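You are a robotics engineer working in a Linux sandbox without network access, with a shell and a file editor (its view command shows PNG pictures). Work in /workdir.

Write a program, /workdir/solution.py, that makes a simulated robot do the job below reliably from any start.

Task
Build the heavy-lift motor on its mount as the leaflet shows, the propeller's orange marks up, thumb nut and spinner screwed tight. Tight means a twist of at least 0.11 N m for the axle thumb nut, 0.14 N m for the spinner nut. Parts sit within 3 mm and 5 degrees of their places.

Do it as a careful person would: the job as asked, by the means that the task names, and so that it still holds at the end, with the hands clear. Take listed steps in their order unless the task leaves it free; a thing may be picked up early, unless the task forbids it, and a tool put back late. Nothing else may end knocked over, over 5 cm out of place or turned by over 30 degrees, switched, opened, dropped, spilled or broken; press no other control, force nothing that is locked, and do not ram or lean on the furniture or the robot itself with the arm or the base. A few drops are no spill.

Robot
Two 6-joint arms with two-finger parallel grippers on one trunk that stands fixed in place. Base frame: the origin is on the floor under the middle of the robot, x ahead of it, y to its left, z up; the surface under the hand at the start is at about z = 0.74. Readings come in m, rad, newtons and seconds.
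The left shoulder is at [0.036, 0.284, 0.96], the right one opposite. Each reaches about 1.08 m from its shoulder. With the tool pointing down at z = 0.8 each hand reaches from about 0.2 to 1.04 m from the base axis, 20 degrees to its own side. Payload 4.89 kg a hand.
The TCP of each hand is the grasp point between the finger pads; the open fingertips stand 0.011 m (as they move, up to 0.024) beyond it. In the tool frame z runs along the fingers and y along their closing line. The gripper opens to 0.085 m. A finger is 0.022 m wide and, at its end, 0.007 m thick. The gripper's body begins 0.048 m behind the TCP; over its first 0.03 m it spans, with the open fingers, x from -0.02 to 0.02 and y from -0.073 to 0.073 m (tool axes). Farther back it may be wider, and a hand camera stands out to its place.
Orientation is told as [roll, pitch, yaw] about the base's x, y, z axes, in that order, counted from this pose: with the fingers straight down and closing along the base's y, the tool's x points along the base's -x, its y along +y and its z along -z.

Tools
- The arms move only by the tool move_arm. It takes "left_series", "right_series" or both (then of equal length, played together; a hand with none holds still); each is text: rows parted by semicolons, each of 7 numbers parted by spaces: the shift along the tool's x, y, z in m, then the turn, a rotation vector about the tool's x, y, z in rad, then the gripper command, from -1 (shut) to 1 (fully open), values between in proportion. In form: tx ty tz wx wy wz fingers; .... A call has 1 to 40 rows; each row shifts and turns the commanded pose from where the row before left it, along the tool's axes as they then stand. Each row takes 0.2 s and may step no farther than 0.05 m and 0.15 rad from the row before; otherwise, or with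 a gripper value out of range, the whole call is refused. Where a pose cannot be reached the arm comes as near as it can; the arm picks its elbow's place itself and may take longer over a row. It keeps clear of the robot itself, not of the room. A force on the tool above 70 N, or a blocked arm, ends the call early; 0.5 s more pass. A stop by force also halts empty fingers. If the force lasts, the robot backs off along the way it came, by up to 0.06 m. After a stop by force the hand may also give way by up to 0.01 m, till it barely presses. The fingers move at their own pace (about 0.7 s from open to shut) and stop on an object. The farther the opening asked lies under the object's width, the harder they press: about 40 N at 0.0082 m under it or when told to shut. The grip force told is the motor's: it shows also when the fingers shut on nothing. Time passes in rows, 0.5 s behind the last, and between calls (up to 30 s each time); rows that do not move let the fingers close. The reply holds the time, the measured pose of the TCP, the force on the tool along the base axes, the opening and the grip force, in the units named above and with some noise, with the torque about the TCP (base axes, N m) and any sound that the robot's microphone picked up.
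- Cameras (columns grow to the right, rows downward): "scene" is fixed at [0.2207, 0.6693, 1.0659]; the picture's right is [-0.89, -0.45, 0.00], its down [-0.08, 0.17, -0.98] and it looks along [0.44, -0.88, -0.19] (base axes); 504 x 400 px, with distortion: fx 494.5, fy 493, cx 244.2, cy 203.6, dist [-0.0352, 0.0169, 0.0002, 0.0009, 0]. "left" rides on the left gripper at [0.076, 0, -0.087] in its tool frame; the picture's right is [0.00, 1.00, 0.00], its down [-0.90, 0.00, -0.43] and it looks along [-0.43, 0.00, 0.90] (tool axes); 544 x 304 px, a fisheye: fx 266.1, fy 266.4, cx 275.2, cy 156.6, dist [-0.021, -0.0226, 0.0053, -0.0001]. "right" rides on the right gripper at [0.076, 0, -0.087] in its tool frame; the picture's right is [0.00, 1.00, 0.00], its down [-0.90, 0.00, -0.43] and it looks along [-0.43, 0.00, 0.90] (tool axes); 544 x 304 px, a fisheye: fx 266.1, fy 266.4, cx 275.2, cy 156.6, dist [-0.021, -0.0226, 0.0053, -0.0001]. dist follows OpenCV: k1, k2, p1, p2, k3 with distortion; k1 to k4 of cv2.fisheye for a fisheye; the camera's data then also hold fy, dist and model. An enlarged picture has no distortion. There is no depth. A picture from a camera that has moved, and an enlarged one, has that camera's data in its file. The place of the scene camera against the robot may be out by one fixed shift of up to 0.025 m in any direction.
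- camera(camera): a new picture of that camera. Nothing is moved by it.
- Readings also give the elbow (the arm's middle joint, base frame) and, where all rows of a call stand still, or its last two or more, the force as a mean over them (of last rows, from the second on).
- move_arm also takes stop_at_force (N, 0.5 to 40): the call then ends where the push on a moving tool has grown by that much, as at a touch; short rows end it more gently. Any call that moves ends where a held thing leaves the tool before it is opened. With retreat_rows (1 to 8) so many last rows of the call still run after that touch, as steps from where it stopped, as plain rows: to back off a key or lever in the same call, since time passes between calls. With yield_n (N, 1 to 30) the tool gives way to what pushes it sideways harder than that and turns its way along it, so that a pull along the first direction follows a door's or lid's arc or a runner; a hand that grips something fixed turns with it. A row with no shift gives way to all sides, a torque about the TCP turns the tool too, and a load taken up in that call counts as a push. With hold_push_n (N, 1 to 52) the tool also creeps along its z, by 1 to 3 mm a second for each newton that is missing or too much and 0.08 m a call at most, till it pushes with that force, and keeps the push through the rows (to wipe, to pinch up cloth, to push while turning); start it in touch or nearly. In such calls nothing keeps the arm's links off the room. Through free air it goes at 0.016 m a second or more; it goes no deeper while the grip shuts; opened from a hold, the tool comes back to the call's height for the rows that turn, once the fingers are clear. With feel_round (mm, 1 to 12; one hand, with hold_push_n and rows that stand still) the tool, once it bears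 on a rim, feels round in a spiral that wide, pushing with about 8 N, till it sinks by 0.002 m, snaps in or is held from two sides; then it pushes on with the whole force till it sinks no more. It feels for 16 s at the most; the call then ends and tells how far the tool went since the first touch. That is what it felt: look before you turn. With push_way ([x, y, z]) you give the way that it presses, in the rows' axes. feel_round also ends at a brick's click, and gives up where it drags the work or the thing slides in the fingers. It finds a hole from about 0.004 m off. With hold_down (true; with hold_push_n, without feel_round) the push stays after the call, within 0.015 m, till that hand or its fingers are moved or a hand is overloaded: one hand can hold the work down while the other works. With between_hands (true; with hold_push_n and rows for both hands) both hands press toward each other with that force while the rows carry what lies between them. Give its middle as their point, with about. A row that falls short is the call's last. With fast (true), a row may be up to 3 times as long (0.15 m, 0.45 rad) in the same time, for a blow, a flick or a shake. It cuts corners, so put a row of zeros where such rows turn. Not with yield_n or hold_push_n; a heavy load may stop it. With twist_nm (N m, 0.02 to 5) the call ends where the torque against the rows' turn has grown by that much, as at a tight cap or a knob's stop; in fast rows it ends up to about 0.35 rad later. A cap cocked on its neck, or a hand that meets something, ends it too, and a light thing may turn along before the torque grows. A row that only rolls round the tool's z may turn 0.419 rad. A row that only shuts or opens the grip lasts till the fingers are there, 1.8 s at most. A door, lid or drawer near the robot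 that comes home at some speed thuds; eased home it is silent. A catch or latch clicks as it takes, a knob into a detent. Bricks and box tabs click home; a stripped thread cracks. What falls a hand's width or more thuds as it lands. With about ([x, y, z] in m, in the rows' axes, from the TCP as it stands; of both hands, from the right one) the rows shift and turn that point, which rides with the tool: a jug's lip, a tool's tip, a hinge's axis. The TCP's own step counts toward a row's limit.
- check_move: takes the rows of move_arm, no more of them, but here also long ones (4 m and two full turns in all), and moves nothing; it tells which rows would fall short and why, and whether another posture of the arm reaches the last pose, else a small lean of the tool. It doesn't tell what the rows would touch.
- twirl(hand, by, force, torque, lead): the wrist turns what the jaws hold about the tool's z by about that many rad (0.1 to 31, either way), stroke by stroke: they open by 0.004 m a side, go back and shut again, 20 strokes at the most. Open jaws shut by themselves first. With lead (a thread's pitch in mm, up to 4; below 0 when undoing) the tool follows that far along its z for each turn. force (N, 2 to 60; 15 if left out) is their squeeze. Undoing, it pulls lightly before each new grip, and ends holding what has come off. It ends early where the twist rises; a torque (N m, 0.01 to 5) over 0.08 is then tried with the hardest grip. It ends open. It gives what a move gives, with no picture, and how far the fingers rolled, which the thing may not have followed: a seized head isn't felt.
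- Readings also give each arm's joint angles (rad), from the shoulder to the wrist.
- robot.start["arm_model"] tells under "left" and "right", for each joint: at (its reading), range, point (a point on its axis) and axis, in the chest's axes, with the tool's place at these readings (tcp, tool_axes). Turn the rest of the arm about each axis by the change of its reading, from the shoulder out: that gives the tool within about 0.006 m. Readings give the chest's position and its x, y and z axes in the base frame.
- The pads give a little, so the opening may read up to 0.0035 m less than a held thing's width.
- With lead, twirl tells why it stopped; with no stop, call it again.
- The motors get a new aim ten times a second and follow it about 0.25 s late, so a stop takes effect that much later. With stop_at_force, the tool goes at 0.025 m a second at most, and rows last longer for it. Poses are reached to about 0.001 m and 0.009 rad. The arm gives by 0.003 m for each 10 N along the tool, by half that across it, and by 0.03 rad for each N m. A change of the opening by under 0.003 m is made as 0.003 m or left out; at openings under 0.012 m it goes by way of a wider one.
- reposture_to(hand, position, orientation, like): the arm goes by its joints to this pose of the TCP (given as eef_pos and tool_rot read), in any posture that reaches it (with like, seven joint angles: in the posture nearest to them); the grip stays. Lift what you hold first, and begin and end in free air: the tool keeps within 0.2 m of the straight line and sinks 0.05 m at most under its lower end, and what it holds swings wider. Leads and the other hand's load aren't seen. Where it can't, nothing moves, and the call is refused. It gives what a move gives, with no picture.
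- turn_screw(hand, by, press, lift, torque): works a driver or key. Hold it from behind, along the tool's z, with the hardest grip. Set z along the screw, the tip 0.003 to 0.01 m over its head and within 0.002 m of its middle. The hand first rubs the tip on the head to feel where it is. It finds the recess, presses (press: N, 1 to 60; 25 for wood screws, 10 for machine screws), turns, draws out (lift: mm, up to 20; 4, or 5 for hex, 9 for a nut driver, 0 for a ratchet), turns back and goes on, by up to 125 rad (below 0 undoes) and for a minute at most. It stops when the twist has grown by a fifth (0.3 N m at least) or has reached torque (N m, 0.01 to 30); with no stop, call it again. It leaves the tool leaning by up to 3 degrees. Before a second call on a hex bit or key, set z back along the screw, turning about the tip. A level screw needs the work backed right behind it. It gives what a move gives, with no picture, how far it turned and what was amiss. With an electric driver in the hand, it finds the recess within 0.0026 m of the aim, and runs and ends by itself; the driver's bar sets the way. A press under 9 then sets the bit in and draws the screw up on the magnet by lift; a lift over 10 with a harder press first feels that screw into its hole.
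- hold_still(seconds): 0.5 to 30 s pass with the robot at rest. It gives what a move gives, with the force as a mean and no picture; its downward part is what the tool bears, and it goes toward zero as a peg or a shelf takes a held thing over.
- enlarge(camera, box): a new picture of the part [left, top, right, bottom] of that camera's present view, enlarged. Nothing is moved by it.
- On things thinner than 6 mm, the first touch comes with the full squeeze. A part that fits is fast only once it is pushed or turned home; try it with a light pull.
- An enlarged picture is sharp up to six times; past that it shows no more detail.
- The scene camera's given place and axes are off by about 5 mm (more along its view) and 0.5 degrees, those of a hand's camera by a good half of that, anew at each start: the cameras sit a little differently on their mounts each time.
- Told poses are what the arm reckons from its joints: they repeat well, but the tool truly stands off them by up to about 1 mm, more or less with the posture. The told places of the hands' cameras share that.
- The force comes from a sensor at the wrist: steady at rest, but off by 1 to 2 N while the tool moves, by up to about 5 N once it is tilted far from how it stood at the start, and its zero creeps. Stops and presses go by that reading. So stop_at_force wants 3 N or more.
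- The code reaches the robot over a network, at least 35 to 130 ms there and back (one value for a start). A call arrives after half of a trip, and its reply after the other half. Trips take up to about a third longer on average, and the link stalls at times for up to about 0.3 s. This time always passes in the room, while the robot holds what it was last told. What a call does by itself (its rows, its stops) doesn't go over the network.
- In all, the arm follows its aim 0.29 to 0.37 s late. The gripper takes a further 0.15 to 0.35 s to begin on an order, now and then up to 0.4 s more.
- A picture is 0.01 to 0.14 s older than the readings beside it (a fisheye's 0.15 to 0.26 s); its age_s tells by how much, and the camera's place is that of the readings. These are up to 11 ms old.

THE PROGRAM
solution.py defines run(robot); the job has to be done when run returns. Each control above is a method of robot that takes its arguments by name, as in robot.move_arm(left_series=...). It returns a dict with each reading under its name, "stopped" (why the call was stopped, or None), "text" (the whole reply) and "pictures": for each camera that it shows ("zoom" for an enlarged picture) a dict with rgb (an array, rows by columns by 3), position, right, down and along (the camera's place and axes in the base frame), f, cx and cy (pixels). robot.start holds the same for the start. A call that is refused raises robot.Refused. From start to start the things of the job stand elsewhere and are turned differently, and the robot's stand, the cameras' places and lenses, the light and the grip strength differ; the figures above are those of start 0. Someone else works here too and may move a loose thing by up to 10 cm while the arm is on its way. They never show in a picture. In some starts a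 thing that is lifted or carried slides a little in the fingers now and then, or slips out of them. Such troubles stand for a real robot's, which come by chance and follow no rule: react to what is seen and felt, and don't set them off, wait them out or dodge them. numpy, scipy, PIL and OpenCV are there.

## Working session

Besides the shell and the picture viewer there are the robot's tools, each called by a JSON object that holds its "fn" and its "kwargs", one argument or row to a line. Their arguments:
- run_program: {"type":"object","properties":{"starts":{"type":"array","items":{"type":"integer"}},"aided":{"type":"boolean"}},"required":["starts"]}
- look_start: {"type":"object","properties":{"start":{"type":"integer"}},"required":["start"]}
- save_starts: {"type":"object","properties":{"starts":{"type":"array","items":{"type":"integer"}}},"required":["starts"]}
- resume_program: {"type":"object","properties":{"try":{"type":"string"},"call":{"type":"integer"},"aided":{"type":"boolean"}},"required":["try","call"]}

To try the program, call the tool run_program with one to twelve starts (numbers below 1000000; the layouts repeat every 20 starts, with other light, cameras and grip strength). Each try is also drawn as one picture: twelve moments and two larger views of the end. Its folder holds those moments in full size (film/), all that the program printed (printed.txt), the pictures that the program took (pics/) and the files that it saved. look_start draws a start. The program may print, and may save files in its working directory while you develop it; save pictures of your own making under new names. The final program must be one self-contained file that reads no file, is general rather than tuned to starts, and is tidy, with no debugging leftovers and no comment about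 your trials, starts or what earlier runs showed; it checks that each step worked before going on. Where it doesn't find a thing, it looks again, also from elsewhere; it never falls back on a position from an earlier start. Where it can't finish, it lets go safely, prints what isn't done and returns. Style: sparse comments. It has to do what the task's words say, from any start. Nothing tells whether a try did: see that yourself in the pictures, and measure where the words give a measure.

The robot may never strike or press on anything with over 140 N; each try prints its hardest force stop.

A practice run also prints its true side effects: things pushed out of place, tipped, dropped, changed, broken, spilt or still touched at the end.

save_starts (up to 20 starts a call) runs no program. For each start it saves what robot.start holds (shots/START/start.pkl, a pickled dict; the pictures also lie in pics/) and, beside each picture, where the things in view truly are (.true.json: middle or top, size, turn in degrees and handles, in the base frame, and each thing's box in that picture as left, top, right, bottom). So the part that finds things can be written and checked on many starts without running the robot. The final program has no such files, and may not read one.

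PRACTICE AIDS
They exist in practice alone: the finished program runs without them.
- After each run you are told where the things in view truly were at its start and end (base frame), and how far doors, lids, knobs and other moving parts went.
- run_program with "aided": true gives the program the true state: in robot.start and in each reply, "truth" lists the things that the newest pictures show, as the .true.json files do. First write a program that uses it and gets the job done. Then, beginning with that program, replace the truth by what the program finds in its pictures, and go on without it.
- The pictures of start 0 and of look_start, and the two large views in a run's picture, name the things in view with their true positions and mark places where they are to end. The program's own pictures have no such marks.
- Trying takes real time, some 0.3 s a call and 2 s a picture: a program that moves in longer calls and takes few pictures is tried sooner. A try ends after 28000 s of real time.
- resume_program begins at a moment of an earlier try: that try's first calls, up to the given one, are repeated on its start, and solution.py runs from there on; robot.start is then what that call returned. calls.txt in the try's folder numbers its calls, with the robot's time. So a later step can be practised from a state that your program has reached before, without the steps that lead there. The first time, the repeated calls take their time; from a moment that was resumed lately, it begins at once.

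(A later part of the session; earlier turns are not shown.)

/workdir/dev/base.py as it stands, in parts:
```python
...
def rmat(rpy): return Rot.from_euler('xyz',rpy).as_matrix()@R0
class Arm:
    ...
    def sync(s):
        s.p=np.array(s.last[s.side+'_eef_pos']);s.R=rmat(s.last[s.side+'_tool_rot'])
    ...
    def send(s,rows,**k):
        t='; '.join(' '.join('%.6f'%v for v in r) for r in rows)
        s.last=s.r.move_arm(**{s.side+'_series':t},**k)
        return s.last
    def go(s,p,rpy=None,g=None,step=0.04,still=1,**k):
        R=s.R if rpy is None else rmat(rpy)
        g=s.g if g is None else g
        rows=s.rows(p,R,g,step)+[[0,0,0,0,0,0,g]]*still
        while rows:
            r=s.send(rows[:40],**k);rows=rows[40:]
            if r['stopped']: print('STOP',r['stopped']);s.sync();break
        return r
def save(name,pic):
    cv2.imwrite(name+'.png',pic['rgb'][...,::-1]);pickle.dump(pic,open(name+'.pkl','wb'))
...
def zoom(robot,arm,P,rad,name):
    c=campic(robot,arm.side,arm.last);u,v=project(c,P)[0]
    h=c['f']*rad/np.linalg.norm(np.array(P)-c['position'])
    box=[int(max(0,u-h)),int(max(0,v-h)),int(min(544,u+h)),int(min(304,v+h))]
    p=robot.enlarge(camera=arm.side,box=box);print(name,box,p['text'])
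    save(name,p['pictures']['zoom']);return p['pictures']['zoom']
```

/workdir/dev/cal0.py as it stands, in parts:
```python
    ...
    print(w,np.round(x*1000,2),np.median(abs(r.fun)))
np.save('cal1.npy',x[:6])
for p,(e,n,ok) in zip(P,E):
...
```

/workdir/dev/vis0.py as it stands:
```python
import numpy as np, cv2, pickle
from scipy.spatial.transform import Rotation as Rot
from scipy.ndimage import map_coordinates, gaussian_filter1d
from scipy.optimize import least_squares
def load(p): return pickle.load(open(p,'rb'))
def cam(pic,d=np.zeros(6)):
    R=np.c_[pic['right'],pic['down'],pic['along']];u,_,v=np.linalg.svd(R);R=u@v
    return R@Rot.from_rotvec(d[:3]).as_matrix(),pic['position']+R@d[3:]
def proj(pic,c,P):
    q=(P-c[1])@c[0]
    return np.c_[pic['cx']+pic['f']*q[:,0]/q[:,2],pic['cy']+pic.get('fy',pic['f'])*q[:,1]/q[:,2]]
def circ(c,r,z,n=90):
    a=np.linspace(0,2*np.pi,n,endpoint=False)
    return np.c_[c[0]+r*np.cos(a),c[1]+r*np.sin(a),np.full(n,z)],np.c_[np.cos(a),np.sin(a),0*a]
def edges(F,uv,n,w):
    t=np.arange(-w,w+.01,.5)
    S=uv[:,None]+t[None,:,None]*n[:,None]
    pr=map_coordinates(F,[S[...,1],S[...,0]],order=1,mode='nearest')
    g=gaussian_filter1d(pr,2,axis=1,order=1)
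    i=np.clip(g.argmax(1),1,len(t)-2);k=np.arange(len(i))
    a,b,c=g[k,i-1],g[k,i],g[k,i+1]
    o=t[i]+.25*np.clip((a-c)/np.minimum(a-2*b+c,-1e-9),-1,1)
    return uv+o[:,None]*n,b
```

```bash
cd /workdir/dev; cat > geo1.py <<'E'
from vis0 import *
d='../runs/005_start1/'
cal=np.load('cal1.npy')
# bearing red ring from two views -> height and radii
def red(p):
    a=p['rgb'].astype(np.float32);return cv2.GaussianBlur((a[...,0]-a[...,1])/(a.sum(2)+30),(0,0),1)
for idx,c0 in [(1,(0.704,0.187)),(3,(0.532,-0.24))]:
    P=[load(d+'part%d_%s.pkl'%(idx,k)) for k in('top','side')];F=[red(p) for p in P]
    def model(p,x,j):
        c=cam(p,cal);X,N=circ(x[:2],x[3+j],x[2]);uv=proj(p,c,X);n=proj(p,c,X+N*1e-4)-uv
        t=np.roll(uv,-1,0)-np.roll(uv,1,0);m=np.c_[t[:,1],-t[:,0]];m*=np.sign((m*n).sum(1))[:,None];m/=np.linalg.norm(m,axis=1)[:,None]
        return uv,m*(1 if j==0 else -1)
    x=np.r_[c0,0.740,0.0072,0.011]
    for w in [30,20,10,5,4]:
        E=[(p,j,edges(f,*model(p,x,j),w)[0],model(p,x,j)[1]) for p,f in zip(P,F) for j in(0,1)]
        r=least_squares(lambda x:np.concatenate([((model(p,x,j)[0]-e)*n).sum(1) for p,j,e,n in E]),x,loss='cauchy',f_scale=w/6,x_scale=1e-3);x=r.x
    print(np.round(x*1000,2),np.median(abs(r.fun)))
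E
python3 geo1.py
```

```text
[704.11 186.16 746.63   7.38  10.96] 0.5390818108173392
[ 531.9  -240.01  746.87    7.33   10.99] 0.5180802490855485
```

```bash
cd /workdir/dev; cat > geo2.py <<'E'
from vis0 import *
cal=np.load('cal1.npy')
def rect(p,c0,r,z0,z1,s=12000,dz=0.0012):
    c=cam(p,cal);v=np.r_[c0,0]-c[1];v[2]=0;v/=np.linalg.norm(v);u=np.array([v[1],-v[0],0])
    a=np.arange(-r,r,1/s);z=np.arange(z1,z0,-1/s)
    A,Z=np.meshgrid(a,z);X=np.r_[c0,0]+A.reshape(-1,1)*u;X[:,2]=Z.ravel()+0.74-dz
    uv=proj(p,c,X).astype(np.float32).reshape(*A.shape,2)
    im=cv2.remap(cv2.convertScaleAbs(p['rgb'][...,::-1],alpha=1.4),uv[...,0],uv[...,1],cv2.INTER_CUBIC)
    ov=im.copy()
    for k in range(int(z0*1000),int(z1*1000)):
        y=int(round((z1-k/1000)*s))
        if k%5==0: cv2.line(ov,(0,y),(im.shape[1],y),(0,255,255),1);cv2.putText(im,str(k),(2,y-2),0,.45,(0,0,255),1);cv2.putText(ov,str(k),(2,y-2),0,.45,(0,0,255),1)
    for k in range(-int(r*1000),int(r*1000)):
        x=int(round((k/1000+r)*s))
        if k%5==0: cv2.line(ov,(x,0),(x,im.shape[0]),(0,255,255),1);cv2.putText(im,str(k),(x+2,12),0,.45,(0,0,255),1);cv2.putText(ov,str(k),(x+2,12),0,.45,(0,0,255),1)
    return cv2.addWeighted(im,.6,ov,.4,0)
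if __name__=='__main__':
    a=rect(load('../runs/006_start1/cal10.pkl'),(0.62491,-0.13036),0.032,0.04,0.115)
    b=rect(load('../runs/005_start1/part4_side.pkl'),(0.748,0.016),0.032,-0.008,0.067)
    h=min(a.shape[0],b.shape[0]);cv2.imwrite('v.png',np.hstack([a[:h],b[:h]]))
    I=[rect(load('../runs/005_start1/part%d_side.pkl'%i),c,0.025,-0.008,0.04,10000) for i,c in [(0,(0.759,-0.188)),(3,(0.532,-0.24)),(2,(0.571,0.07)),(5,(0.816,-0.363)),(6,(0.544,0.194)),(7,(0.569,-0.037))]]
    cv2.imwrite('v2.png',np.vstack([np.hstack(I[:3]),np.hstack(I[3:])]))
E
python3 geo2.py
```

```text
(no output)
```

View /workdir/dev/v.png

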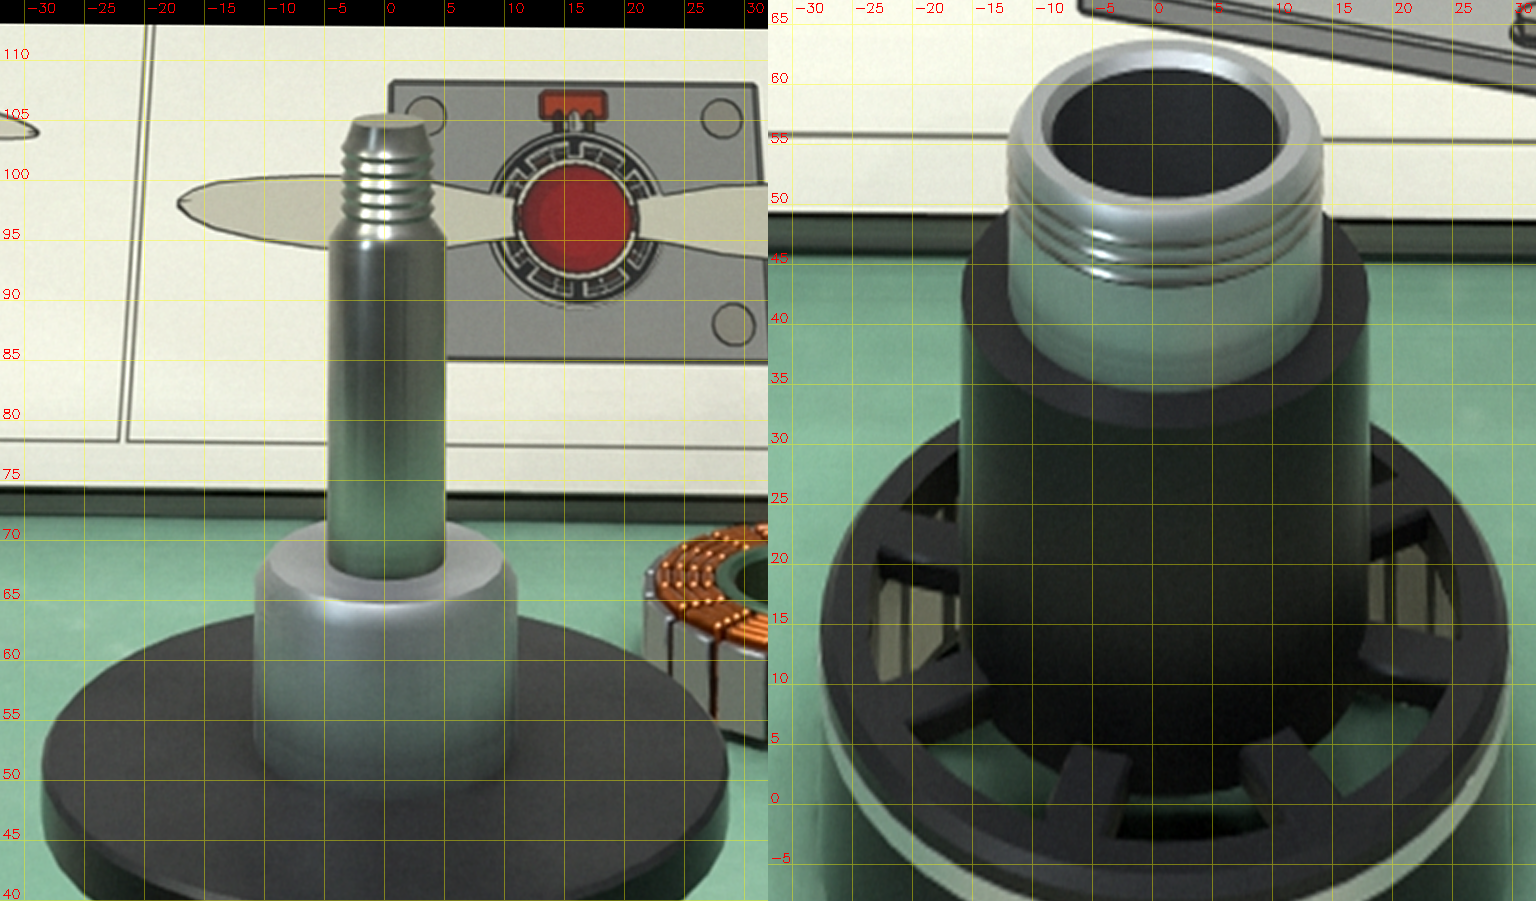

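View /workdir/dev/v2.png

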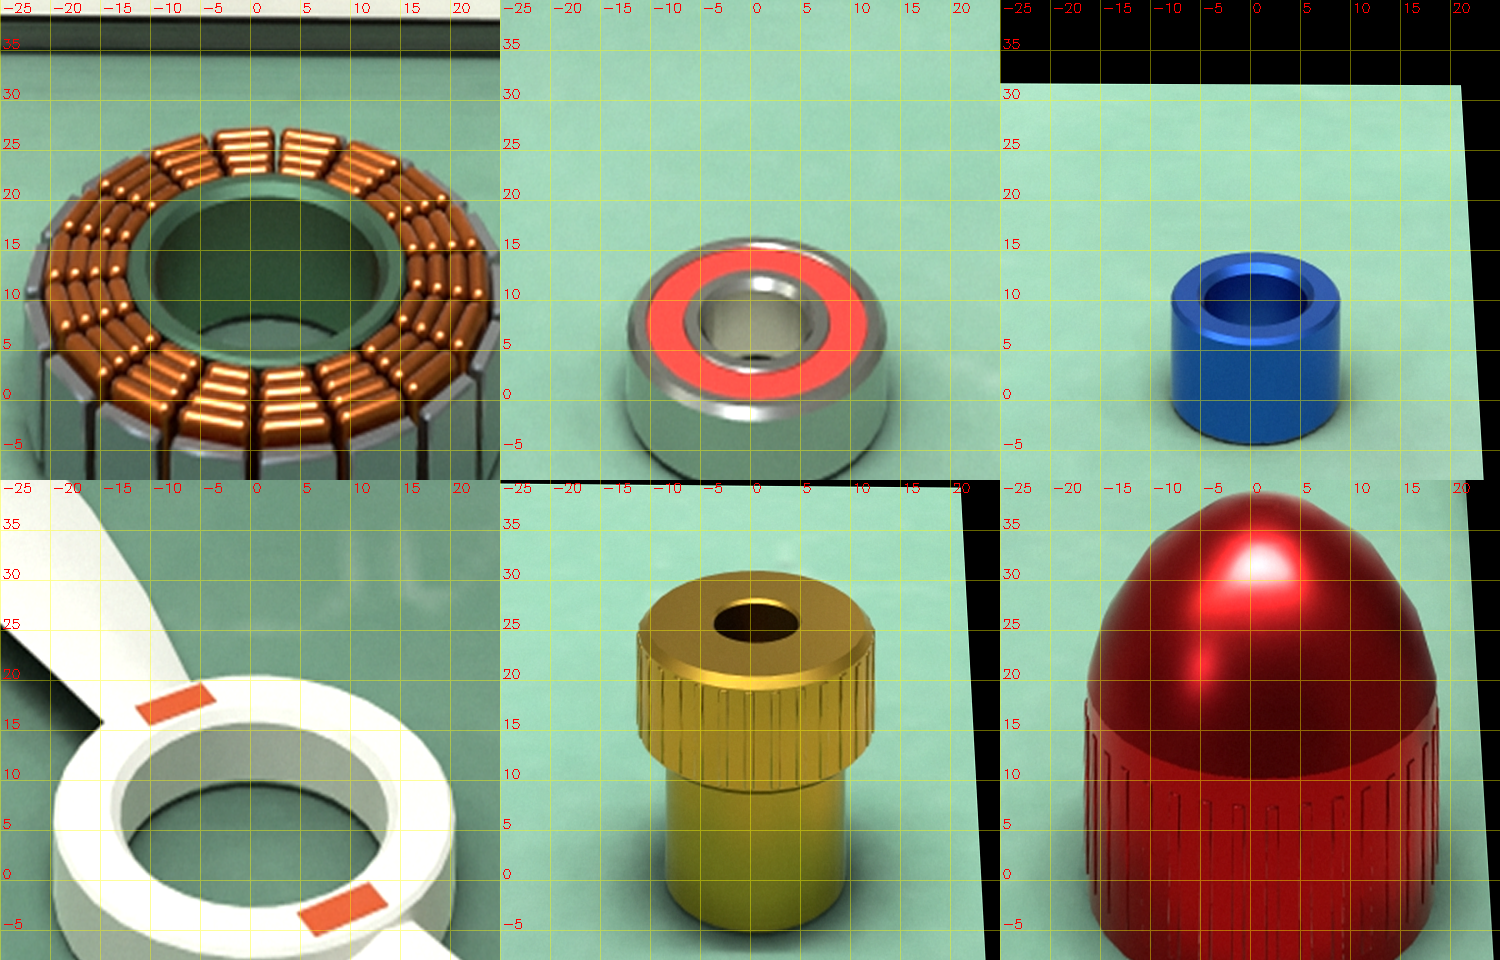

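```bash
cd /workdir
cat dev/base.py > solution.py; cat >> solution.py <<'E'
def tip(w): return np.interp(w,[0,.017,.023,.030,.0385,.047,.057,.068,.085],[.0238,.024,.0239,.0232,.0225,.0213,.0195,.0167,.0106])
def G(w): return w/0.085*2-1
def run(robot):
    L=Arm(robot,'left');R=Arm(robot,'right')
    T={}
    for t in robot.start['truth']: T.setdefault(t['name'],[]).append(t)
    L.go([0.45,0.55,1.1])
    M=np.array([0.62491,-0.13036])
    def show(tag,r,a=R):
        print(tag,r['time'],r['right_eef_pos'],r['right_tool_rot'],r['right_force'],r['right_torque'],r['right_finger_gap'],r['right_grip_force'],r['stopped'])
    def fine(p):
        p=np.array(p)
        R.go(p)
        for i in range(4):
            e=p-np.array(R.last['right_eef_pos'])
            if np.linalg.norm(e)<0.0004:break
            R.go(R.p+e*0.7)
    def put(t,w,zg,zseat,zstart,yaw=0,yaw2=0,force=6):
        c=t['centre'];z=0.74+zg+tip(w)
        R.go([R.p[0],R.p[1],0.93],still=0)
        R.go([c[0],c[1],0.93],[0,0,yaw],g=G(w+0.014),still=0)
        fine([c[0],c[1],z+0.03]);fine([c[0],c[1],z])
        r=R.go(R.p,g=-1,still=3);show('grip '+t['name'],r);z=r['right_eef_pos'][2]
        R.go([c[0],c[1],0.93],still=0)
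        R.go([*M,0.93],[0,0,yaw2],still=0)
        fine([*M,z+zstart+0.004])
        zoom(robot,R,[*M,0.74+zstart+0.008],0.035,'held_%d'%R.last['time'])
        r=R.go([R.p[0],R.p[1],z+zseat-0.003],step=0.002,still=0,stop_at_force=force);R.last=r
        r=robot.hold_still(seconds=0.5);show('seat %.1f'%((r['right_eef_pos'][2]-z)*1000),r);R.last=r;R.sync()
        return z
    def leave(w):
        R.go(R.p,g=G(w+0.01),still=2)
        r=R.go([R.p[0],R.p[1],0.93]);print([(t['name'],t['centre'],t['foot_top_z'],t['tilt']) for t in robot.camera(camera='right')['truth'] if abs(t['centre'][0]-M[0])+abs(t['centre'][1]-M[1])<0.03])
        zoom(robot,R,[*M,0.82],0.04,'put_%d'%R.last['time'])
    put(T['wound stator'][0],.048,.002,.053,.105,1.0);leave(.048)
    put(T['ball bearing'][0],.026,.001,.0685,.105);leave(.026)
    put(T['bearing spacer'][0],.017,.001,.0765,.105);leave(.017)
    put(T['ball bearing'][1],.026,.001,.0865,.105);leave(.026)
    put(T['rotor bell'][0],.034,.024,.053,.105);leave(.034)
    put(T['axle thumb nut'][0],.023,.016,.094,.112,force=4)
    r=robot.twirl(hand='right',by=31,force=15,torque=0.16,lead=1.25);print(r['text']);R.last=r;R.sync()
    r=robot.twirl(hand='right',by=31,force=15,torque=0.16,lead=1.25);print(r['text']);R.last=r;R.sync()
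    leave(.023)
E
```

```text
(no output)
```

{"fn": "run_program", "kwargs": {
  "starts": [1],
  "aided": true
}}

```text
start 1: the program ran to its end; ended at 321 s after 147 calls; force stops 0; side effects: none; picture: runs/007_start1/film.png
truly, at the start (base frame, m): wound stator middle [0.759, -0.188, 0.747], turned -93.0 degrees; ball bearing middle [0.704, 0.187, 0.744], turned -12.0 degrees; bearing spacer middle [0.571, 0.07, 0.745], turned -161.0 degrees; ball bearing middle [0.532, -0.24, 0.744], turned 170.0 degrees; rotor bell middle [0.748, 0.016, 0.769], turned 73.0 degrees; two-blade propeller middle [0.816, -0.363, 0.744], turned -150.0 degrees; axle thumb nut middle [0.544, 0.194, 0.753], turned 165.0 degrees; spinner nut middle [0.569, -0.037, 0.758], turned -47.0 degrees; leaflet middle [0.913, -0.035, 0.873], turned -90.0 degrees
truly, at the end (base frame, m): wound stator middle [0.625, -0.13, 0.8], turned -150.0 degrees; ball bearing middle [0.625, -0.129, 0.812], turned -13.0 degrees; bearing spacer middle [0.625, -0.13, 0.821], turned -162.0 degrees; ball bearing middle [0.625, -0.129, 0.83], turned 170.0 degrees; rotor bell middle [0.625, -0.129, 0.822], turned 74.0 degrees; two-blade propeller middle [0.816, -0.363, 0.744], turned -150.0 degrees; axle thumb nut middle [0.625, -0.13, 0.851], turned 151.0 degrees; spinner nut middle [0.569, -0.037, 0.758], turned -47.0 degrees; leaflet middle [0.913, -0.035, 0.873], turned -90.0 degrees
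[-0.11, -0.05, 0.02] 0.0224 20.3 None
held_183 [210, 120, 339, 249] 3.94 times; it has an f, cx and cy of its own
STOP stopped in row 8 (right hand): the force on the tool changed by as much as was asked; the commanded pose now lies on the row's line, as far along as the tool got
seat 104.4 186.9 [0.6252, -0.1303, 0.8848] [-0.005, -0.005, 0.0] [-0.5, 1.1, 1.0] [-0.12, -0.09, 0.02] 0.0224 20.4 None
time: 251.1
left_eef_pos: [0.4509, 0.5498, 1.1001]
left_tool_rot: [0.0, 0.0, 0.002]
left_force: [0.3, -0.7, -0.4]
left_mean force: [0.11, -0.25, -0.38]
left_torque: [0.07, 0.03, 0.01]
left_finger_gap: 0.0851
left_grip_force: 0.1
left_joint angles: [-0.653, -0.241, 0.0, 1.89, 1.649, 1.569, -0.651]
left_elbow: [-0.016, 0.3531, 1.3731]
right_eef_pos: [0.6249, -0.1304, 0.8809]
right_tool_rot: [0.0, -0.019, -2.443]
right_force: [0.3, 0.9, 0.1]
right_mean force: [0.36, 1.0, 0.1]
right_torque: [-0.11, 0.04, 0.02]
right_finger_gap: 0.0352
right_grip_force: 0.1
right_joint angles: [0.264, 0.478, 0.0, 1.665, 2.128, 1.58, 2.707]
right_elbow: [0.247, -0.3618, 1.3369]
chest position: [0.0, -0.0, 0.9601]
chest axes: [[1.0, 0.0, 0.0], [0.0, 1.0, 0.0], [0.0, 0.0, 1.0]]
fingers rolled: 18.151
strokes: 7
time: 318.1
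left_eef_pos: [0.4509, 0.5498, 1.1001]
left_tool_rot: [0.0, 0.0, 0.002]
left_force: [0.8, -0.5, -0.3]
left_mean force: [0.43, -0.2, -0.33]
left_torque: [0.05, 0.09, 0.0]
left_finger_gap: 0.0851
left_grip_force: 0.1
left_joint angles: [-0.653, -0.241, 0.0, 1.89, 1.649, 1.569, -0.651]
left_elbow: [-0.016, 0.3531, 1.3731]
right_eef_pos: [0.6251, -0.1298, 0.8792]
right_tool_rot: [-0.011, 0.011, 0.794]
right_force: [-0.2, 0.9, -0.5]
right_mean force: [-0.34, 0.71, -0.43]
right_torque: [-0.09, -0.01, 0.0]
right_finger_gap: 0.0352
right_grip_force: 0.1
right_joint angles: [0.267, 0.476, 0.0, 1.677, 2.15, 1.587, -0.527]
right_elbow: [0.2459, -0.3621, 1.337]
chest position: [0.0, -0.0, 0.9601]
chest axes: [[1.0, 0.0, 0.0], [0.0, 1.0, 0.0], [0.0, 0.0, 1.0]]
fingers rolled: 13.422
strokes: 7
stopped: the twist at the wrist rose to the torque asked for
[('wound stator', [0.625, -0.13, 0.8], [0.793, 0.807], 0), ('ball bearing', [0.625, -0.129, 0.812], [0.808, 0.816], 0), ('bearing spacer', [0.625, -0.13, 0.821], [0.816, 0.826], 0), ('ball bearing', [0.625, -0.129, 0.83], [0.826, 0.834], 0), ('rotor bell', [0.625, -0.129, 0.822], [0.793, 0.85], 0), ('axle thumb nut', [0.625, -0.13, 0.851], [0.838, 0.863], 0)]
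put_320 [226, 87, 326, 188] 5.22 times; it has an f, cx and cy of its own
```

```bash
cd /workdir; grep -E "^(grip|seat)" runs/007_start1/printed.txt | cut -c1-200; tail -12 runs/007_start1/calls.txt; python3 -c "
import cv2,numpy as np,glob
d='runs/007_start1/'
key=lambda f:int(f.split('_')[-1][:-4])
I=[cv2.resize(cv2.imread(f),(300,300),interpolation=cv2.INTER_AREA) for k in['held','put'] for f in sorted(glob.glob(d+k+'*.png'),key=key)]
cv2.imwrite('dev/v.png',np.vstack([np.hstack(I[i*6:i*6+6]) for i in range(2)]))
"
```

```text
grip wound stator 19.7 [0.7589, -0.1875, 0.763] [-0.002, 0.002, 0.997] [-0.2, 1.6, 0.9] [-0.2, -0.01, 0.01] 0.0475 21.1 None
seat 52.9 32.7 [0.6258, -0.1307, 0.8159] [0.0, -0.002, 0.002] [2.6, 2.1, 0.3] [-0.09, -0.07, 0.01] 0.0475 20.7 None
grip ball bearing 52.4 [0.7044, 0.1866, 0.7639] [0.0, -0.002, 0.002] [-0.7, 1.2, 0.3] [-0.14, -0.11, 0.01] 0.0253 20.8 None
seat 68.1 68.3 [0.6251, -0.1303, 0.832] [0.0, -0.005, 0.002] [4.2, 0.0, 0.8] [-0.16, -0.05, 0.03] 0.0253 20.6 None
grip bearing spacer 84.9 [0.5706, 0.0699, 0.7658] [-0.002, 0.005, -0.009] [-0.3, 0.2, 0.2] [-0.02, -0.05, 0.01] 0.0167 20.9 None
seat 75.8 95.2 [0.6242, -0.1303, 0.8416] [-0.002, 0.007, -0.009] [-0.7, 0.5, 0.2] [-0.06, -0.1, 0.02] 0.0167 20.8 None
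grip ball bearing 114.1 [0.5317, -0.2397, 0.7644] [0.003, 0.004, 0.002] [-0.8, 0.0, -0.4] [0.01, -0.13, 0.01] 0.0255 20.8 None
seat 85.9 123.9 [0.6252, -0.1302, 0.8503] [0.002, 0.004, 0.002] [-1.4, -0.3, 5.5] [-0.04, -0.02, 0.02] 0.0255 20.9 None
grip rotor bell 142.8 [0.7485, 0.0169, 0.7877] [0.002, -0.002, 0.002] [0.6, 0.8, 0.7] [-0.07, 0.06, 0.0] 0.0337 20.6 None
seat 53.7 159.0 [0.6254, -0.1298, 0.8414] [0.003, -0.002, 0.002] [0.2, 1.4, 0.5] [-0.2, -0.01, 0.04] 0.0337 20.8 None
grip axle thumb nut 178.7 [0.544, 0.1932, 0.7804] [-0.005, -0.005, 0.002] [-0.5, 1.1, 0.0] [-0.11, -0.05, 0.02] 0.0224 20.3 None
seat 104.4 186.9 [0.6252, -0.1303, 0.8848] [-0.005, -0.005, 0.0] [-0.5, 1.1, 1.0] [-0.12, -0.09, 0.02] 0.0224 20.4 None
136 180.1 s move_arm
137 182.6 s move_arm
138 183.7 s move_arm
139 183.7 s enlarge
140 185.9 s move_arm
141 186.9 s hold_still
142 251.1 s twirl
143 318.1 s twirl
144 319.4 s move_arm
145 320.7 s move_arm
146 320.7 s camera
147 320.8 s enlarge
```

View /workdir/dev/v.png

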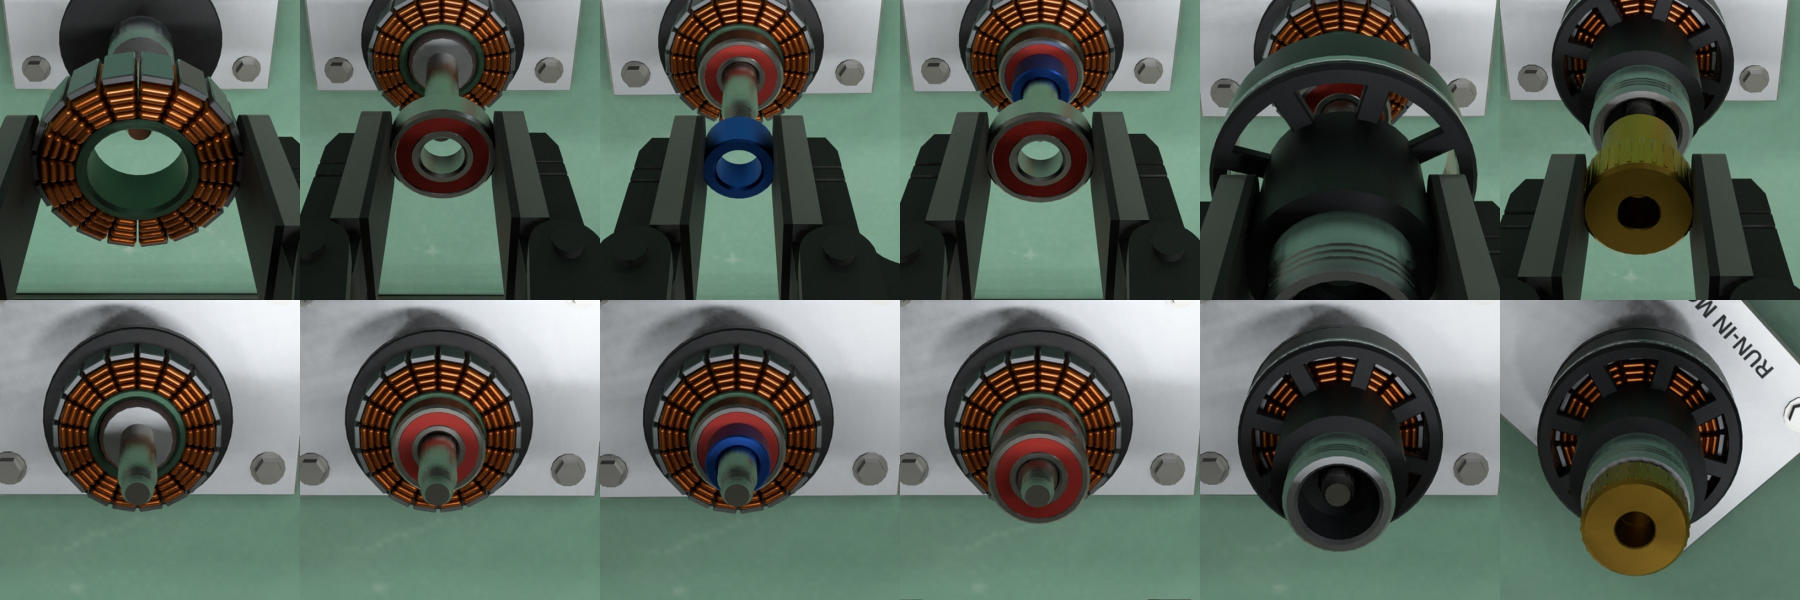

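```bash
cd /workdir
python3 - <<'E'
s=open('solution.py').read()
i=s.index("    put(T['wound stator']")
s=s[:i]+'''    put(dict(name='prop',centre=[0.816,-0.363]),.040,.001,.097,.125,0.524,1.5708);leave(.04)
    put(dict(name='spin',centre=[0.569,-0.037]),.035,.006,.104,.125,0,0,force=4)
    for i in range(2):
        r=robot.twirl(hand='right',by=12,force=15,torque=0.2,lead=1.5);print(r['text'][r['text'].index('right_eef'):]);R.last=r;R.sync()
        print(robot.camera(camera='scene')['truth'])
    leave(.035)
'''
s=s.replace("""    T={}
    for t in robot.start['truth']: T.setdefault(t['name'],[]).append(t)
    L.go([0.45,0.55,1.1])
""","")
s=s.replace("def run(robot):\n","def run(robot):\n    robot.start['pictures']=robot.camera(camera='right')['pictures']\n")
open('solution.py','w').write(s)
E
```

```text
(no output)
```

{"fn": "resume_program", "kwargs": {
  "try": "runs/007_start1",
  "call": 145,
  "aided": true
}}

```text
start 1: the program ran to its end; ended at 476 s after 49 calls; force stops 0; side effects: none; picture: runs/008_start1/film.png
truly, at the start (base frame, m): wound stator middle [0.759, -0.188, 0.747], turned -93.0 degrees; ball bearing middle [0.704, 0.187, 0.744], turned -12.0 degrees; bearing spacer middle [0.571, 0.07, 0.745], turned -161.0 degrees; ball bearing middle [0.532, -0.24, 0.744], turned 170.0 degrees; rotor bell middle [0.748, 0.016, 0.769], turned 73.0 degrees; two-blade propeller middle [0.816, -0.363, 0.744], turned -150.0 degrees; axle thumb nut middle [0.544, 0.194, 0.753], turned 165.0 degrees; spinner nut middle [0.569, -0.037, 0.758], turned -47.0 degrees; leaflet middle [0.913, -0.035, 0.873], turned -90.0 degrees
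truly, at the end (base frame, m): wound stator middle [0.625, -0.129, 0.8], turned -151.0 degrees; ball bearing middle [0.625, -0.13, 0.812], turned -63.0 degrees; bearing spacer middle [0.625, -0.13, 0.821], turned 147.0 degrees; ball bearing middle [0.625, -0.13, 0.83], turned 117.0 degrees; rotor bell middle [0.626, -0.13, 0.822], turned -170.0 degrees; two-blade propeller middle [0.625, -0.13, 0.841], turned 42.0 degrees; axle thumb nut middle [0.625, -0.13, 0.851], turned 151.0 degrees; spinner nut middle [0.625, -0.13, 0.868], turned 18.0 degrees; leaflet middle [0.913, -0.035, 0.873], turned -90.0 degrees
top_z': [0.849, 0.886]}, {'name': 'leaflet', 'centre': [0.913, -0.035, 0.873], 'size': [0.42, 0.193, 0.265], 'yaw': -90.0, 'tilt': 0, 'foot_top_z': [0.74, 1.005]}]
right_eef_pos: [0.6249, -0.1309, 0.8787]
right_tool_rot: [0.009, 0.012, -2.012]
right_force: [-0.9, 2.3, -0.7]
right_mean force: [-0.61, 2.27, -0.49]
right_torque: [-0.3, -0.12, -0.01]
right_finger_gap: 0.0519
right_grip_force: 0.1
right_joint angles: [0.258, 0.469, 0.0, 1.696, 2.182, 1.566, 2.271]
right_elbow: [0.2441, -0.3641, 1.3389]
chest position: [0.0, -0.0, 0.9601]
chest axes: [[1.0, 0.0, 0.0], [0.0, 1.0, 0.0], [0.0, 0.0, 1.0]]
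fingers rolled: 12.008
strokes: 5
[{'name': 'wound stator', 'centre': [0.625, -0.129, 0.8], 'size': [0.048, 0.048, 0.014], 'yaw': -151.0, 'tilt': 0, 'foot_top_z': [0.793, 0.807]}, {'name': 'ball bearing', 'centre': [0.625, -0.13, 0.812], 'size': [0.026, 0.026, 0.008], 'yaw': -63.0, 'tilt': 0, 'foot_top_z': [0.808, 0.816]}, {'name': 'bearing spacer', 'centre': [0.625, -0.13, 0.821], 'size': [0.017, 0.017, 0.01], 'yaw': 147.0, 'tilt': 0, 'foot_top_z': [0.816, 0.826]}, {'name': 'ball bearing', 'centre': [0.625, -0.13, 0.83], 'size': [0.026, 0.026, 0.008], 'yaw': 117.0, 'tilt': 0, 'foot_top_z': [0.826, 0.834]}, {'name': 'rotor bell', 'centre': [0.626, -0.13, 0.822], 'size': [0.057, 0.057, 0.057], 'yaw': -170.0, 'tilt': 0, 'foot_top_z': [0.793, 0.85]}, {'name': 'two-blade propeller', 'centre': [0.625, -0.13, 0.841], 'size': [0.254, 0.04, 0.008], 'yaw': 42.0, 'tilt': 0, 'foot_top_z': [0.837, 0.845]}, {'name': 'axle thumb nut', 'centre': [0.625, -0.13, 0.851], 'size': [0.023, 0.023, 0.026], 'yaw': 151.0, 'tilt': 0, 'foot_top_z': [0.838, 0.863]}, {'name': 'spinner nut', 'centre': [0.625, -0.13, 0.868], 'size': [0.035, 0.035, 0.037], 'yaw': 18.0, 'tilt': 0, 'foot_top_z': [0.849, 0.886]}, {'name': 'leaflet', 'centre': [0.913, -0.035, 0.873], 'size': [0.42, 0.193, 0.265], 'yaw': -90.0, 'tilt': 0, 'foot_top_z': [0.74, 1.005]}]
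[('wound stator', [0.625, -0.129, 0.8], [0.793, 0.807], 0), ('ball bearing', [0.625, -0.13, 0.812], [0.808, 0.816], 0), ('bearing spacer', [0.625, -0.13, 0.821], [0.816, 0.826], 0), ('ball bearing', [0.625, -0.13, 0.83], [0.826, 0.834], 0), ('rotor bell', [0.626, -0.13, 0.822], [0.793, 0.85], 0), ('two-blade propeller', [0.625, -0.13, 0.841], [0.837, 0.845], 0), ('axle thumb nut', [0.625, -0.13, 0.851], [0.838, 0.863], 0), ('spinner nut', [0.625, -0.13, 0.868], [0.849, 0.886], 0)]
put_475 [223, 86, 324, 187] 5.18 times; it has an f, cx and cy of its own
```

```bash
cd /workdir; grep -E "^(grip|seat|fingers|stop|right_eef)" runs/008_start1/printed.txt | cut -c1-200; grep -oE "'(rotor bell|spinner nut|two-blade propeller)', 'centre': [^}]*" runs/008_start1/printed.txt; tail -12 runs/008_start1/calls.txt
```

```text
grip prop 337.7 [0.8162, -0.3626, 0.7635] [-0.002, 0.0, 0.529] [-0.5, 1.1, 0.0] [-0.13, -0.08, 0.0] 0.04 21.1 None
seat 96.7 352.5 [0.6249, -0.1301, 0.8602] [0.004, 0.003, 1.574] [0.2, 0.5, 0.5] [-0.06, 0.04, 0.01] 0.04 20.9 None
grip spin 364.2 [0.5689, -0.0368, 0.7691] [0.002, -0.009, 0.0] [-0.6, 1.5, -0.8] [-0.19, -0.08, 0.01] 0.0348 20.9 None
seat 109.6 374.6 [0.6253, -0.1299, 0.8787] [0.003, 0.0, 0.0] [-0.1, 0.9, 0.4] [-0.13, -0.05, 0.0] 0.0348 20.9 None
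right_eef_pos: [0.6249, -0.13, 0.8787]
fingers rolled: 12.008
right_eef_pos: [0.6249, -0.1309, 0.8787]
fingers rolled: 12.008
'rotor bell', 'centre': [0.625, -0.13, 0.822], 'size': [0.057, 0.057, 0.057], 'yaw': 136.0, 'tilt': 0, 'foot_top_z': [0.793, 0.85]
'two-blade propeller', 'centre': [0.625, -0.13, 0.841], 'size': [0.254, 0.04, 0.008], 'yaw': -20.0, 'tilt': 0, 'foot_top_z': [0.837, 0.845]
'spinner nut', 'centre': [0.625, -0.13, 0.868], 'size': [0.035, 0.035, 0.037], 'yaw': -14.0, 'tilt': 0, 'foot_top_z': [0.849, 0.886]
'rotor bell', 'centre': [0.626, -0.13, 0.822], 'size': [0.057, 0.057, 0.057], 'yaw': -170.0, 'tilt': 0, 'foot_top_z': [0.793, 0.85]
'two-blade propeller', 'centre': [0.625, -0.13, 0.841], 'size': [0.254, 0.04, 0.008], 'yaw': 42.0, 'tilt': 0, 'foot_top_z': [0.837, 0.845]
'spinner nut', 'centre': [0.625, -0.13, 0.868], 'size': [0.035, 0.035, 0.037], 'yaw': 18.0, 'tilt': 0, 'foot_top_z': [0.849, 0.886]
183 370.4 s move_arm
184 370.4 s enlarge
185 373.6 s move_arm
186 374.6 s hold_still
187 428.3 s twirl
188 428.3 s camera
189 472.8 s twirl
190 472.9 s camera
191 474.5 s move_arm
192 475.8 s move_arm
193 475.8 s camera
194 475.9 s enlarge
```

View /workdir/runs/008_start1/film.png

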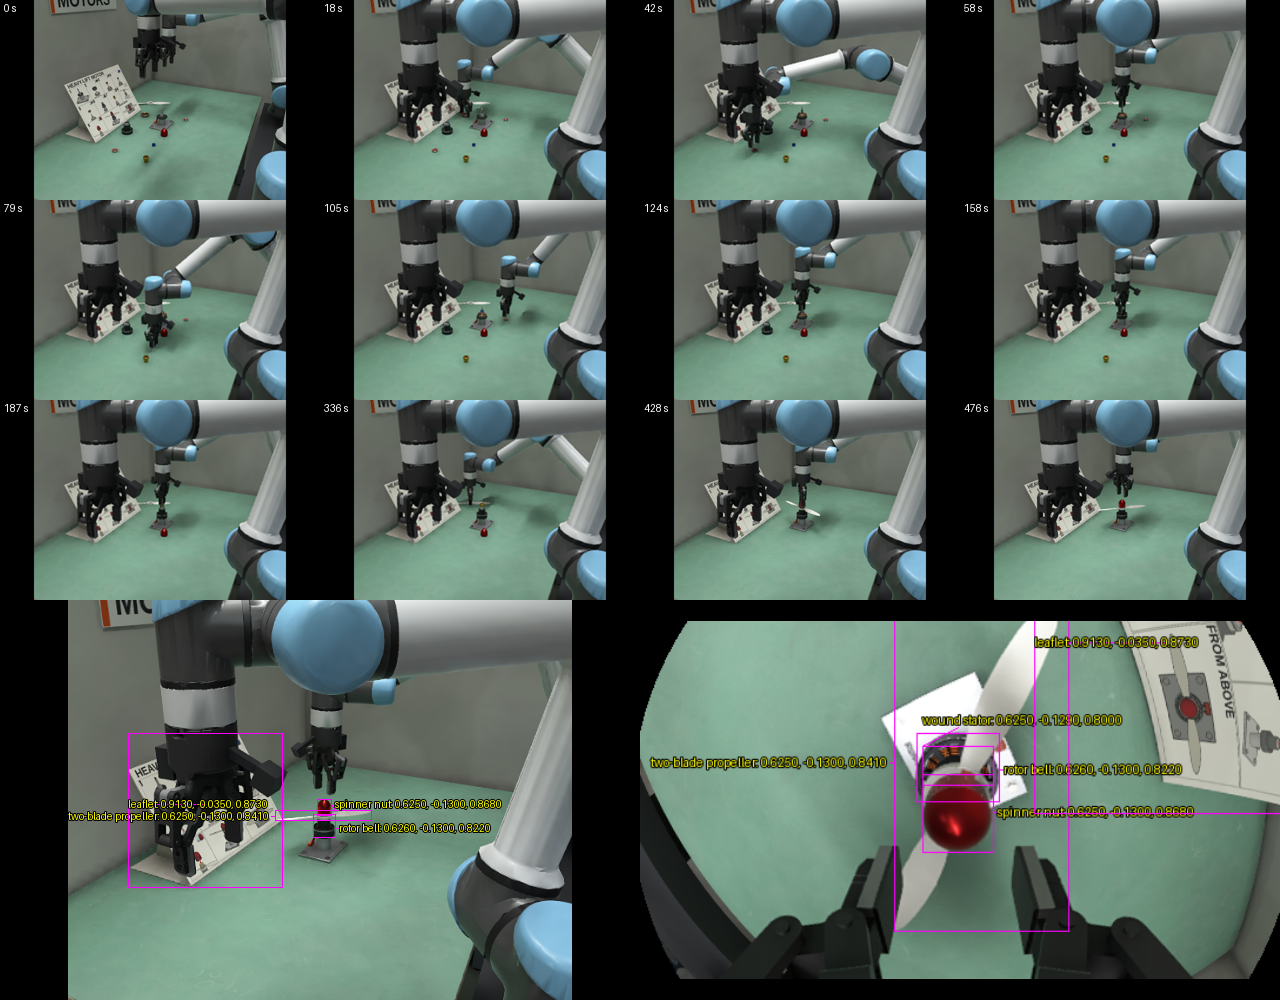

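```bash
cd /workdir
cat dev/base.py > solution.py; cat >> solution.py <<'E'
def G(w): return w/0.085*2-1
def run(robot):
    robot.start['pictures']={**robot.camera(camera='right')['pictures'],**robot.camera(camera='left')['pictures']}
    L=Arm(robot,'left');R=Arm(robot,'right');R.g=-1
    M=np.array([0.62491,-0.13036])
    def show(tag,r):
        print(tag,r['time'],*[(r[s+'_eef_pos'],r[s+'_tool_rot'],r[s+'_force'],r[s+'_torque'],r[s+'_finger_gap'],r[s+'_grip_force']) for s in('left','right')],r['stopped'])
    def truth():
        print([(t['name'],t['centre'],t['foot_top_z'],t['yaw'],t['tilt']) for t in robot.camera(camera='right')['truth'] if t['name'][:4] in('roto','spin','two-')])
    rpy=[0,-1.10,0];z=rmat(rpy)[:,2]
    P=np.r_[M,0.805]-z*0.008
    show('a',L.go([0.42,0.1,1.0],[0,-0.5,0]))
    show('b',L.go(P-z*0.09+[0,0,0.06],rpy))
    show('c',L.go(P-z*0.07))
    r=L.go(P,step=0.005,stop_at_force=6);show('d',r);print(r['text'])
    show('e',L.go(P,g=-1,still=3))
    save('side',robot.camera(camera='left')['pictures']['left'])
    save('scene',robot.enlarge(camera='scene',box=[190,150,330,290])['pictures']['zoom'])
    for i in range(3):
        r=robot.twirl(hand='right',by=25,force=15,torque=0.16,lead=1.5);show('tw',r);print(r['text'][r['text'].index('fingers rolled'):]);R.last=r;R.sync()
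        truth()
        if r['stopped']:break
    save('side2',robot.camera(camera='left')['pictures']['left'])
    show('grip',R.go(R.p,g=-1,still=3))
    for i in range(14):
        r=R.send([[0,0,0,0,0,0.03,-1]]+[[0,0,0,0,0,0,-1]]*2);print(r['right_tool_rot'][2],r['right_torque'],r['left_torque'],r['text'][r['text'].index('chest axes')+60:])
        if abs(r['right_torque'][2])>0.45:break
    truth()
E
```

```text
(no output)
```

{"fn": "resume_program", "kwargs": {
  "try": "runs/008_start1",
  "call": 186,
  "aided": true
}}

```text
start 1: the program ran to its end; ended at 496 s after 30 calls; force stops 0; side effects: lm rotor is still touched; lm spinner is still touched; picture: runs/009_start1/film.png
truly, at the start (base frame, m): wound stator middle [0.759, -0.188, 0.747], turned -93.0 degrees; ball bearing middle [0.704, 0.187, 0.744], turned -12.0 degrees; bearing spacer middle [0.571, 0.07, 0.745], turned -161.0 degrees; ball bearing middle [0.532, -0.24, 0.744], turned 170.0 degrees; rotor bell middle [0.748, 0.016, 0.769], turned 73.0 degrees; two-blade propeller middle [0.816, -0.363, 0.744], turned -150.0 degrees; axle thumb nut middle [0.544, 0.194, 0.753], turned 165.0 degrees; spinner nut middle [0.569, -0.037, 0.758], turned -47.0 degrees; leaflet middle [0.913, -0.035, 0.873], turned -90.0 degrees
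truly, at the end (base frame, m): wound stator middle [0.625, -0.13, 0.8], turned -150.0 degrees; rotor bell middle [0.625, -0.13, 0.822], turned 73.0 degrees; two-blade propeller middle [0.625, -0.13, 0.841], turned -91.0 degrees; spinner nut middle [0.626, -0.13, 0.864], turned -48.0 degrees; leaflet middle [0.913, -0.035, 0.873], turned -90.0 degrees
f: [3.491, -2.618]
chest position: [0.0, -0.0, 0.9601]
chest axes: [[1.0, 0.0, 0.0], [0.0, 1.0, 0.0], [0.0, 0.0, 1.0]]
e 387.2 ([0.6176, -0.13, 0.8096], [0.0, -1.098, -0.002], [-0.8, -3.6, -1.6], [0.25, -0.31, 0.59], 0.0568, 21.1) ([0.6251, -0.1306, 0.8788], [0.003, -0.007, 0.0], [0.2, 0.9, 0.2], [-0.29, -0.05, -0.01], 0.0348, 20.6) None
tw 454.0 ([0.6176, -0.1301, 0.8096], [0.0, -1.098, -0.002], [-0.3, -4.0, -1.7], [0.25, -0.32, 0.6], 0.0568, 20.3) ([0.6248, -0.1306, 0.8754], [0.007, -0.005, -2.442], [-0.8, 1.5, 0.3], [-0.2, -0.13, 0.0], 0.0519, 0.0) None
fingers rolled: 18.151
strokes: 7
[('rotor bell', [0.625, -0.13, 0.822], [0.794, 0.851], 73.0, 0), ('two-blade propeller', [0.625, -0.13, 0.841], [0.837, 0.845], -91.0, 0), ('spinner nut', [0.625, -0.13, 0.864], [0.845, 0.882], -6.0, 0)]
tw 476.6 ([0.6176, -0.1301, 0.8096], [0.0, -1.098, -0.002], [-0.2, -4.0, -1.8], [0.26, -0.34, 0.6], 0.0568, 20.7) ([0.6247, -0.1303, 0.8755], [-0.01, 0.0, 0.194], [0.2, 1.6, 0.0], [-0.19, 0.03, 0.0], 0.0519, 0.0) the twist at the wrist rose to the torque asked for
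fingers rolled: 0.332
strokes: 2
stopped: the twist at the wrist rose to the torque asked for
[('rotor bell', [0.625, -0.13, 0.822], [0.793, 0.851], 73.0, 0), ('two-blade propeller', [0.625, -0.13, 0.841], [0.837, 0.845], -91.0, 0), ('spinner nut', [0.626, -0.13, 0.864], [0.845, 0.882], -40.0, 0)]
grip 478.8 ([0.6176, -0.13, 0.8096], [0.0, -1.098, -0.002], [-0.4, -3.6, -2.6], [0.24, -0.44, 0.58], 0.0568, 20.9) ([0.6247, -0.1305, 0.8756], [-0.01, -0.002, 0.194], [-0.4, 1.9, 0.4], [-0.25, -0.03, -0.01], 0.0348, 21.2) None
0.172 [-0.22, 0.0, 0.23] [0.27, -0.42, 0.41] 0]]
0.147 [-0.18, -0.16, 0.25] [0.25, -0.36, 0.38] 0]]
0.115 [-0.1, 0.0, 0.26] [0.27, -0.32, 0.39] 0]]
0.085 [-0.17, -0.02, 0.25] [0.25, -0.37, 0.35] 0]]
0.059 [-0.24, -0.01, 0.32] [0.25, -0.38, 0.3] 0]]
0.021 [-0.12, 0.0, 0.25] [0.23, -0.38, 0.34] 0]]
-0.009 [-0.16, 0.03, 0.24] [0.21, -0.4, 0.34] 0]]
-0.038 [-0.07, -0.07, 0.21] [0.23, -0.38, 0.4] 0]]
-0.07 [-0.12, -0.03, 0.19] [0.22, -0.35, 0.4] 0]]
-0.094 [-0.12, -0.11, 0.18] [0.22, -0.4, 0.44] 0]]
-0.131 [-0.16, -0.07, 0.17] [0.18, -0.41, 0.38] 0]]
-0.16 [-0.08, -0.08, 0.12] [0.23, -0.33, 0.5] 0]]
-0.192 [-0.22, -0.04, 0.18] [0.19, -0.33, 0.36] 0]]
-0.216 [-0.2, 0.0, 0.26] [0.22, -0.37, 0.35] 0]]
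[('rotor bell', [0.625, -0.13, 0.822], [0.794, 0.851], 73.0, 0), ('two-blade propeller', [0.625, -0.13, 0.841], [0.837, 0.845], -91.0, 0), ('spinner nut', [0.626, -0.13, 0.864], [0.845, 0.882], -48.0, 0)]
```

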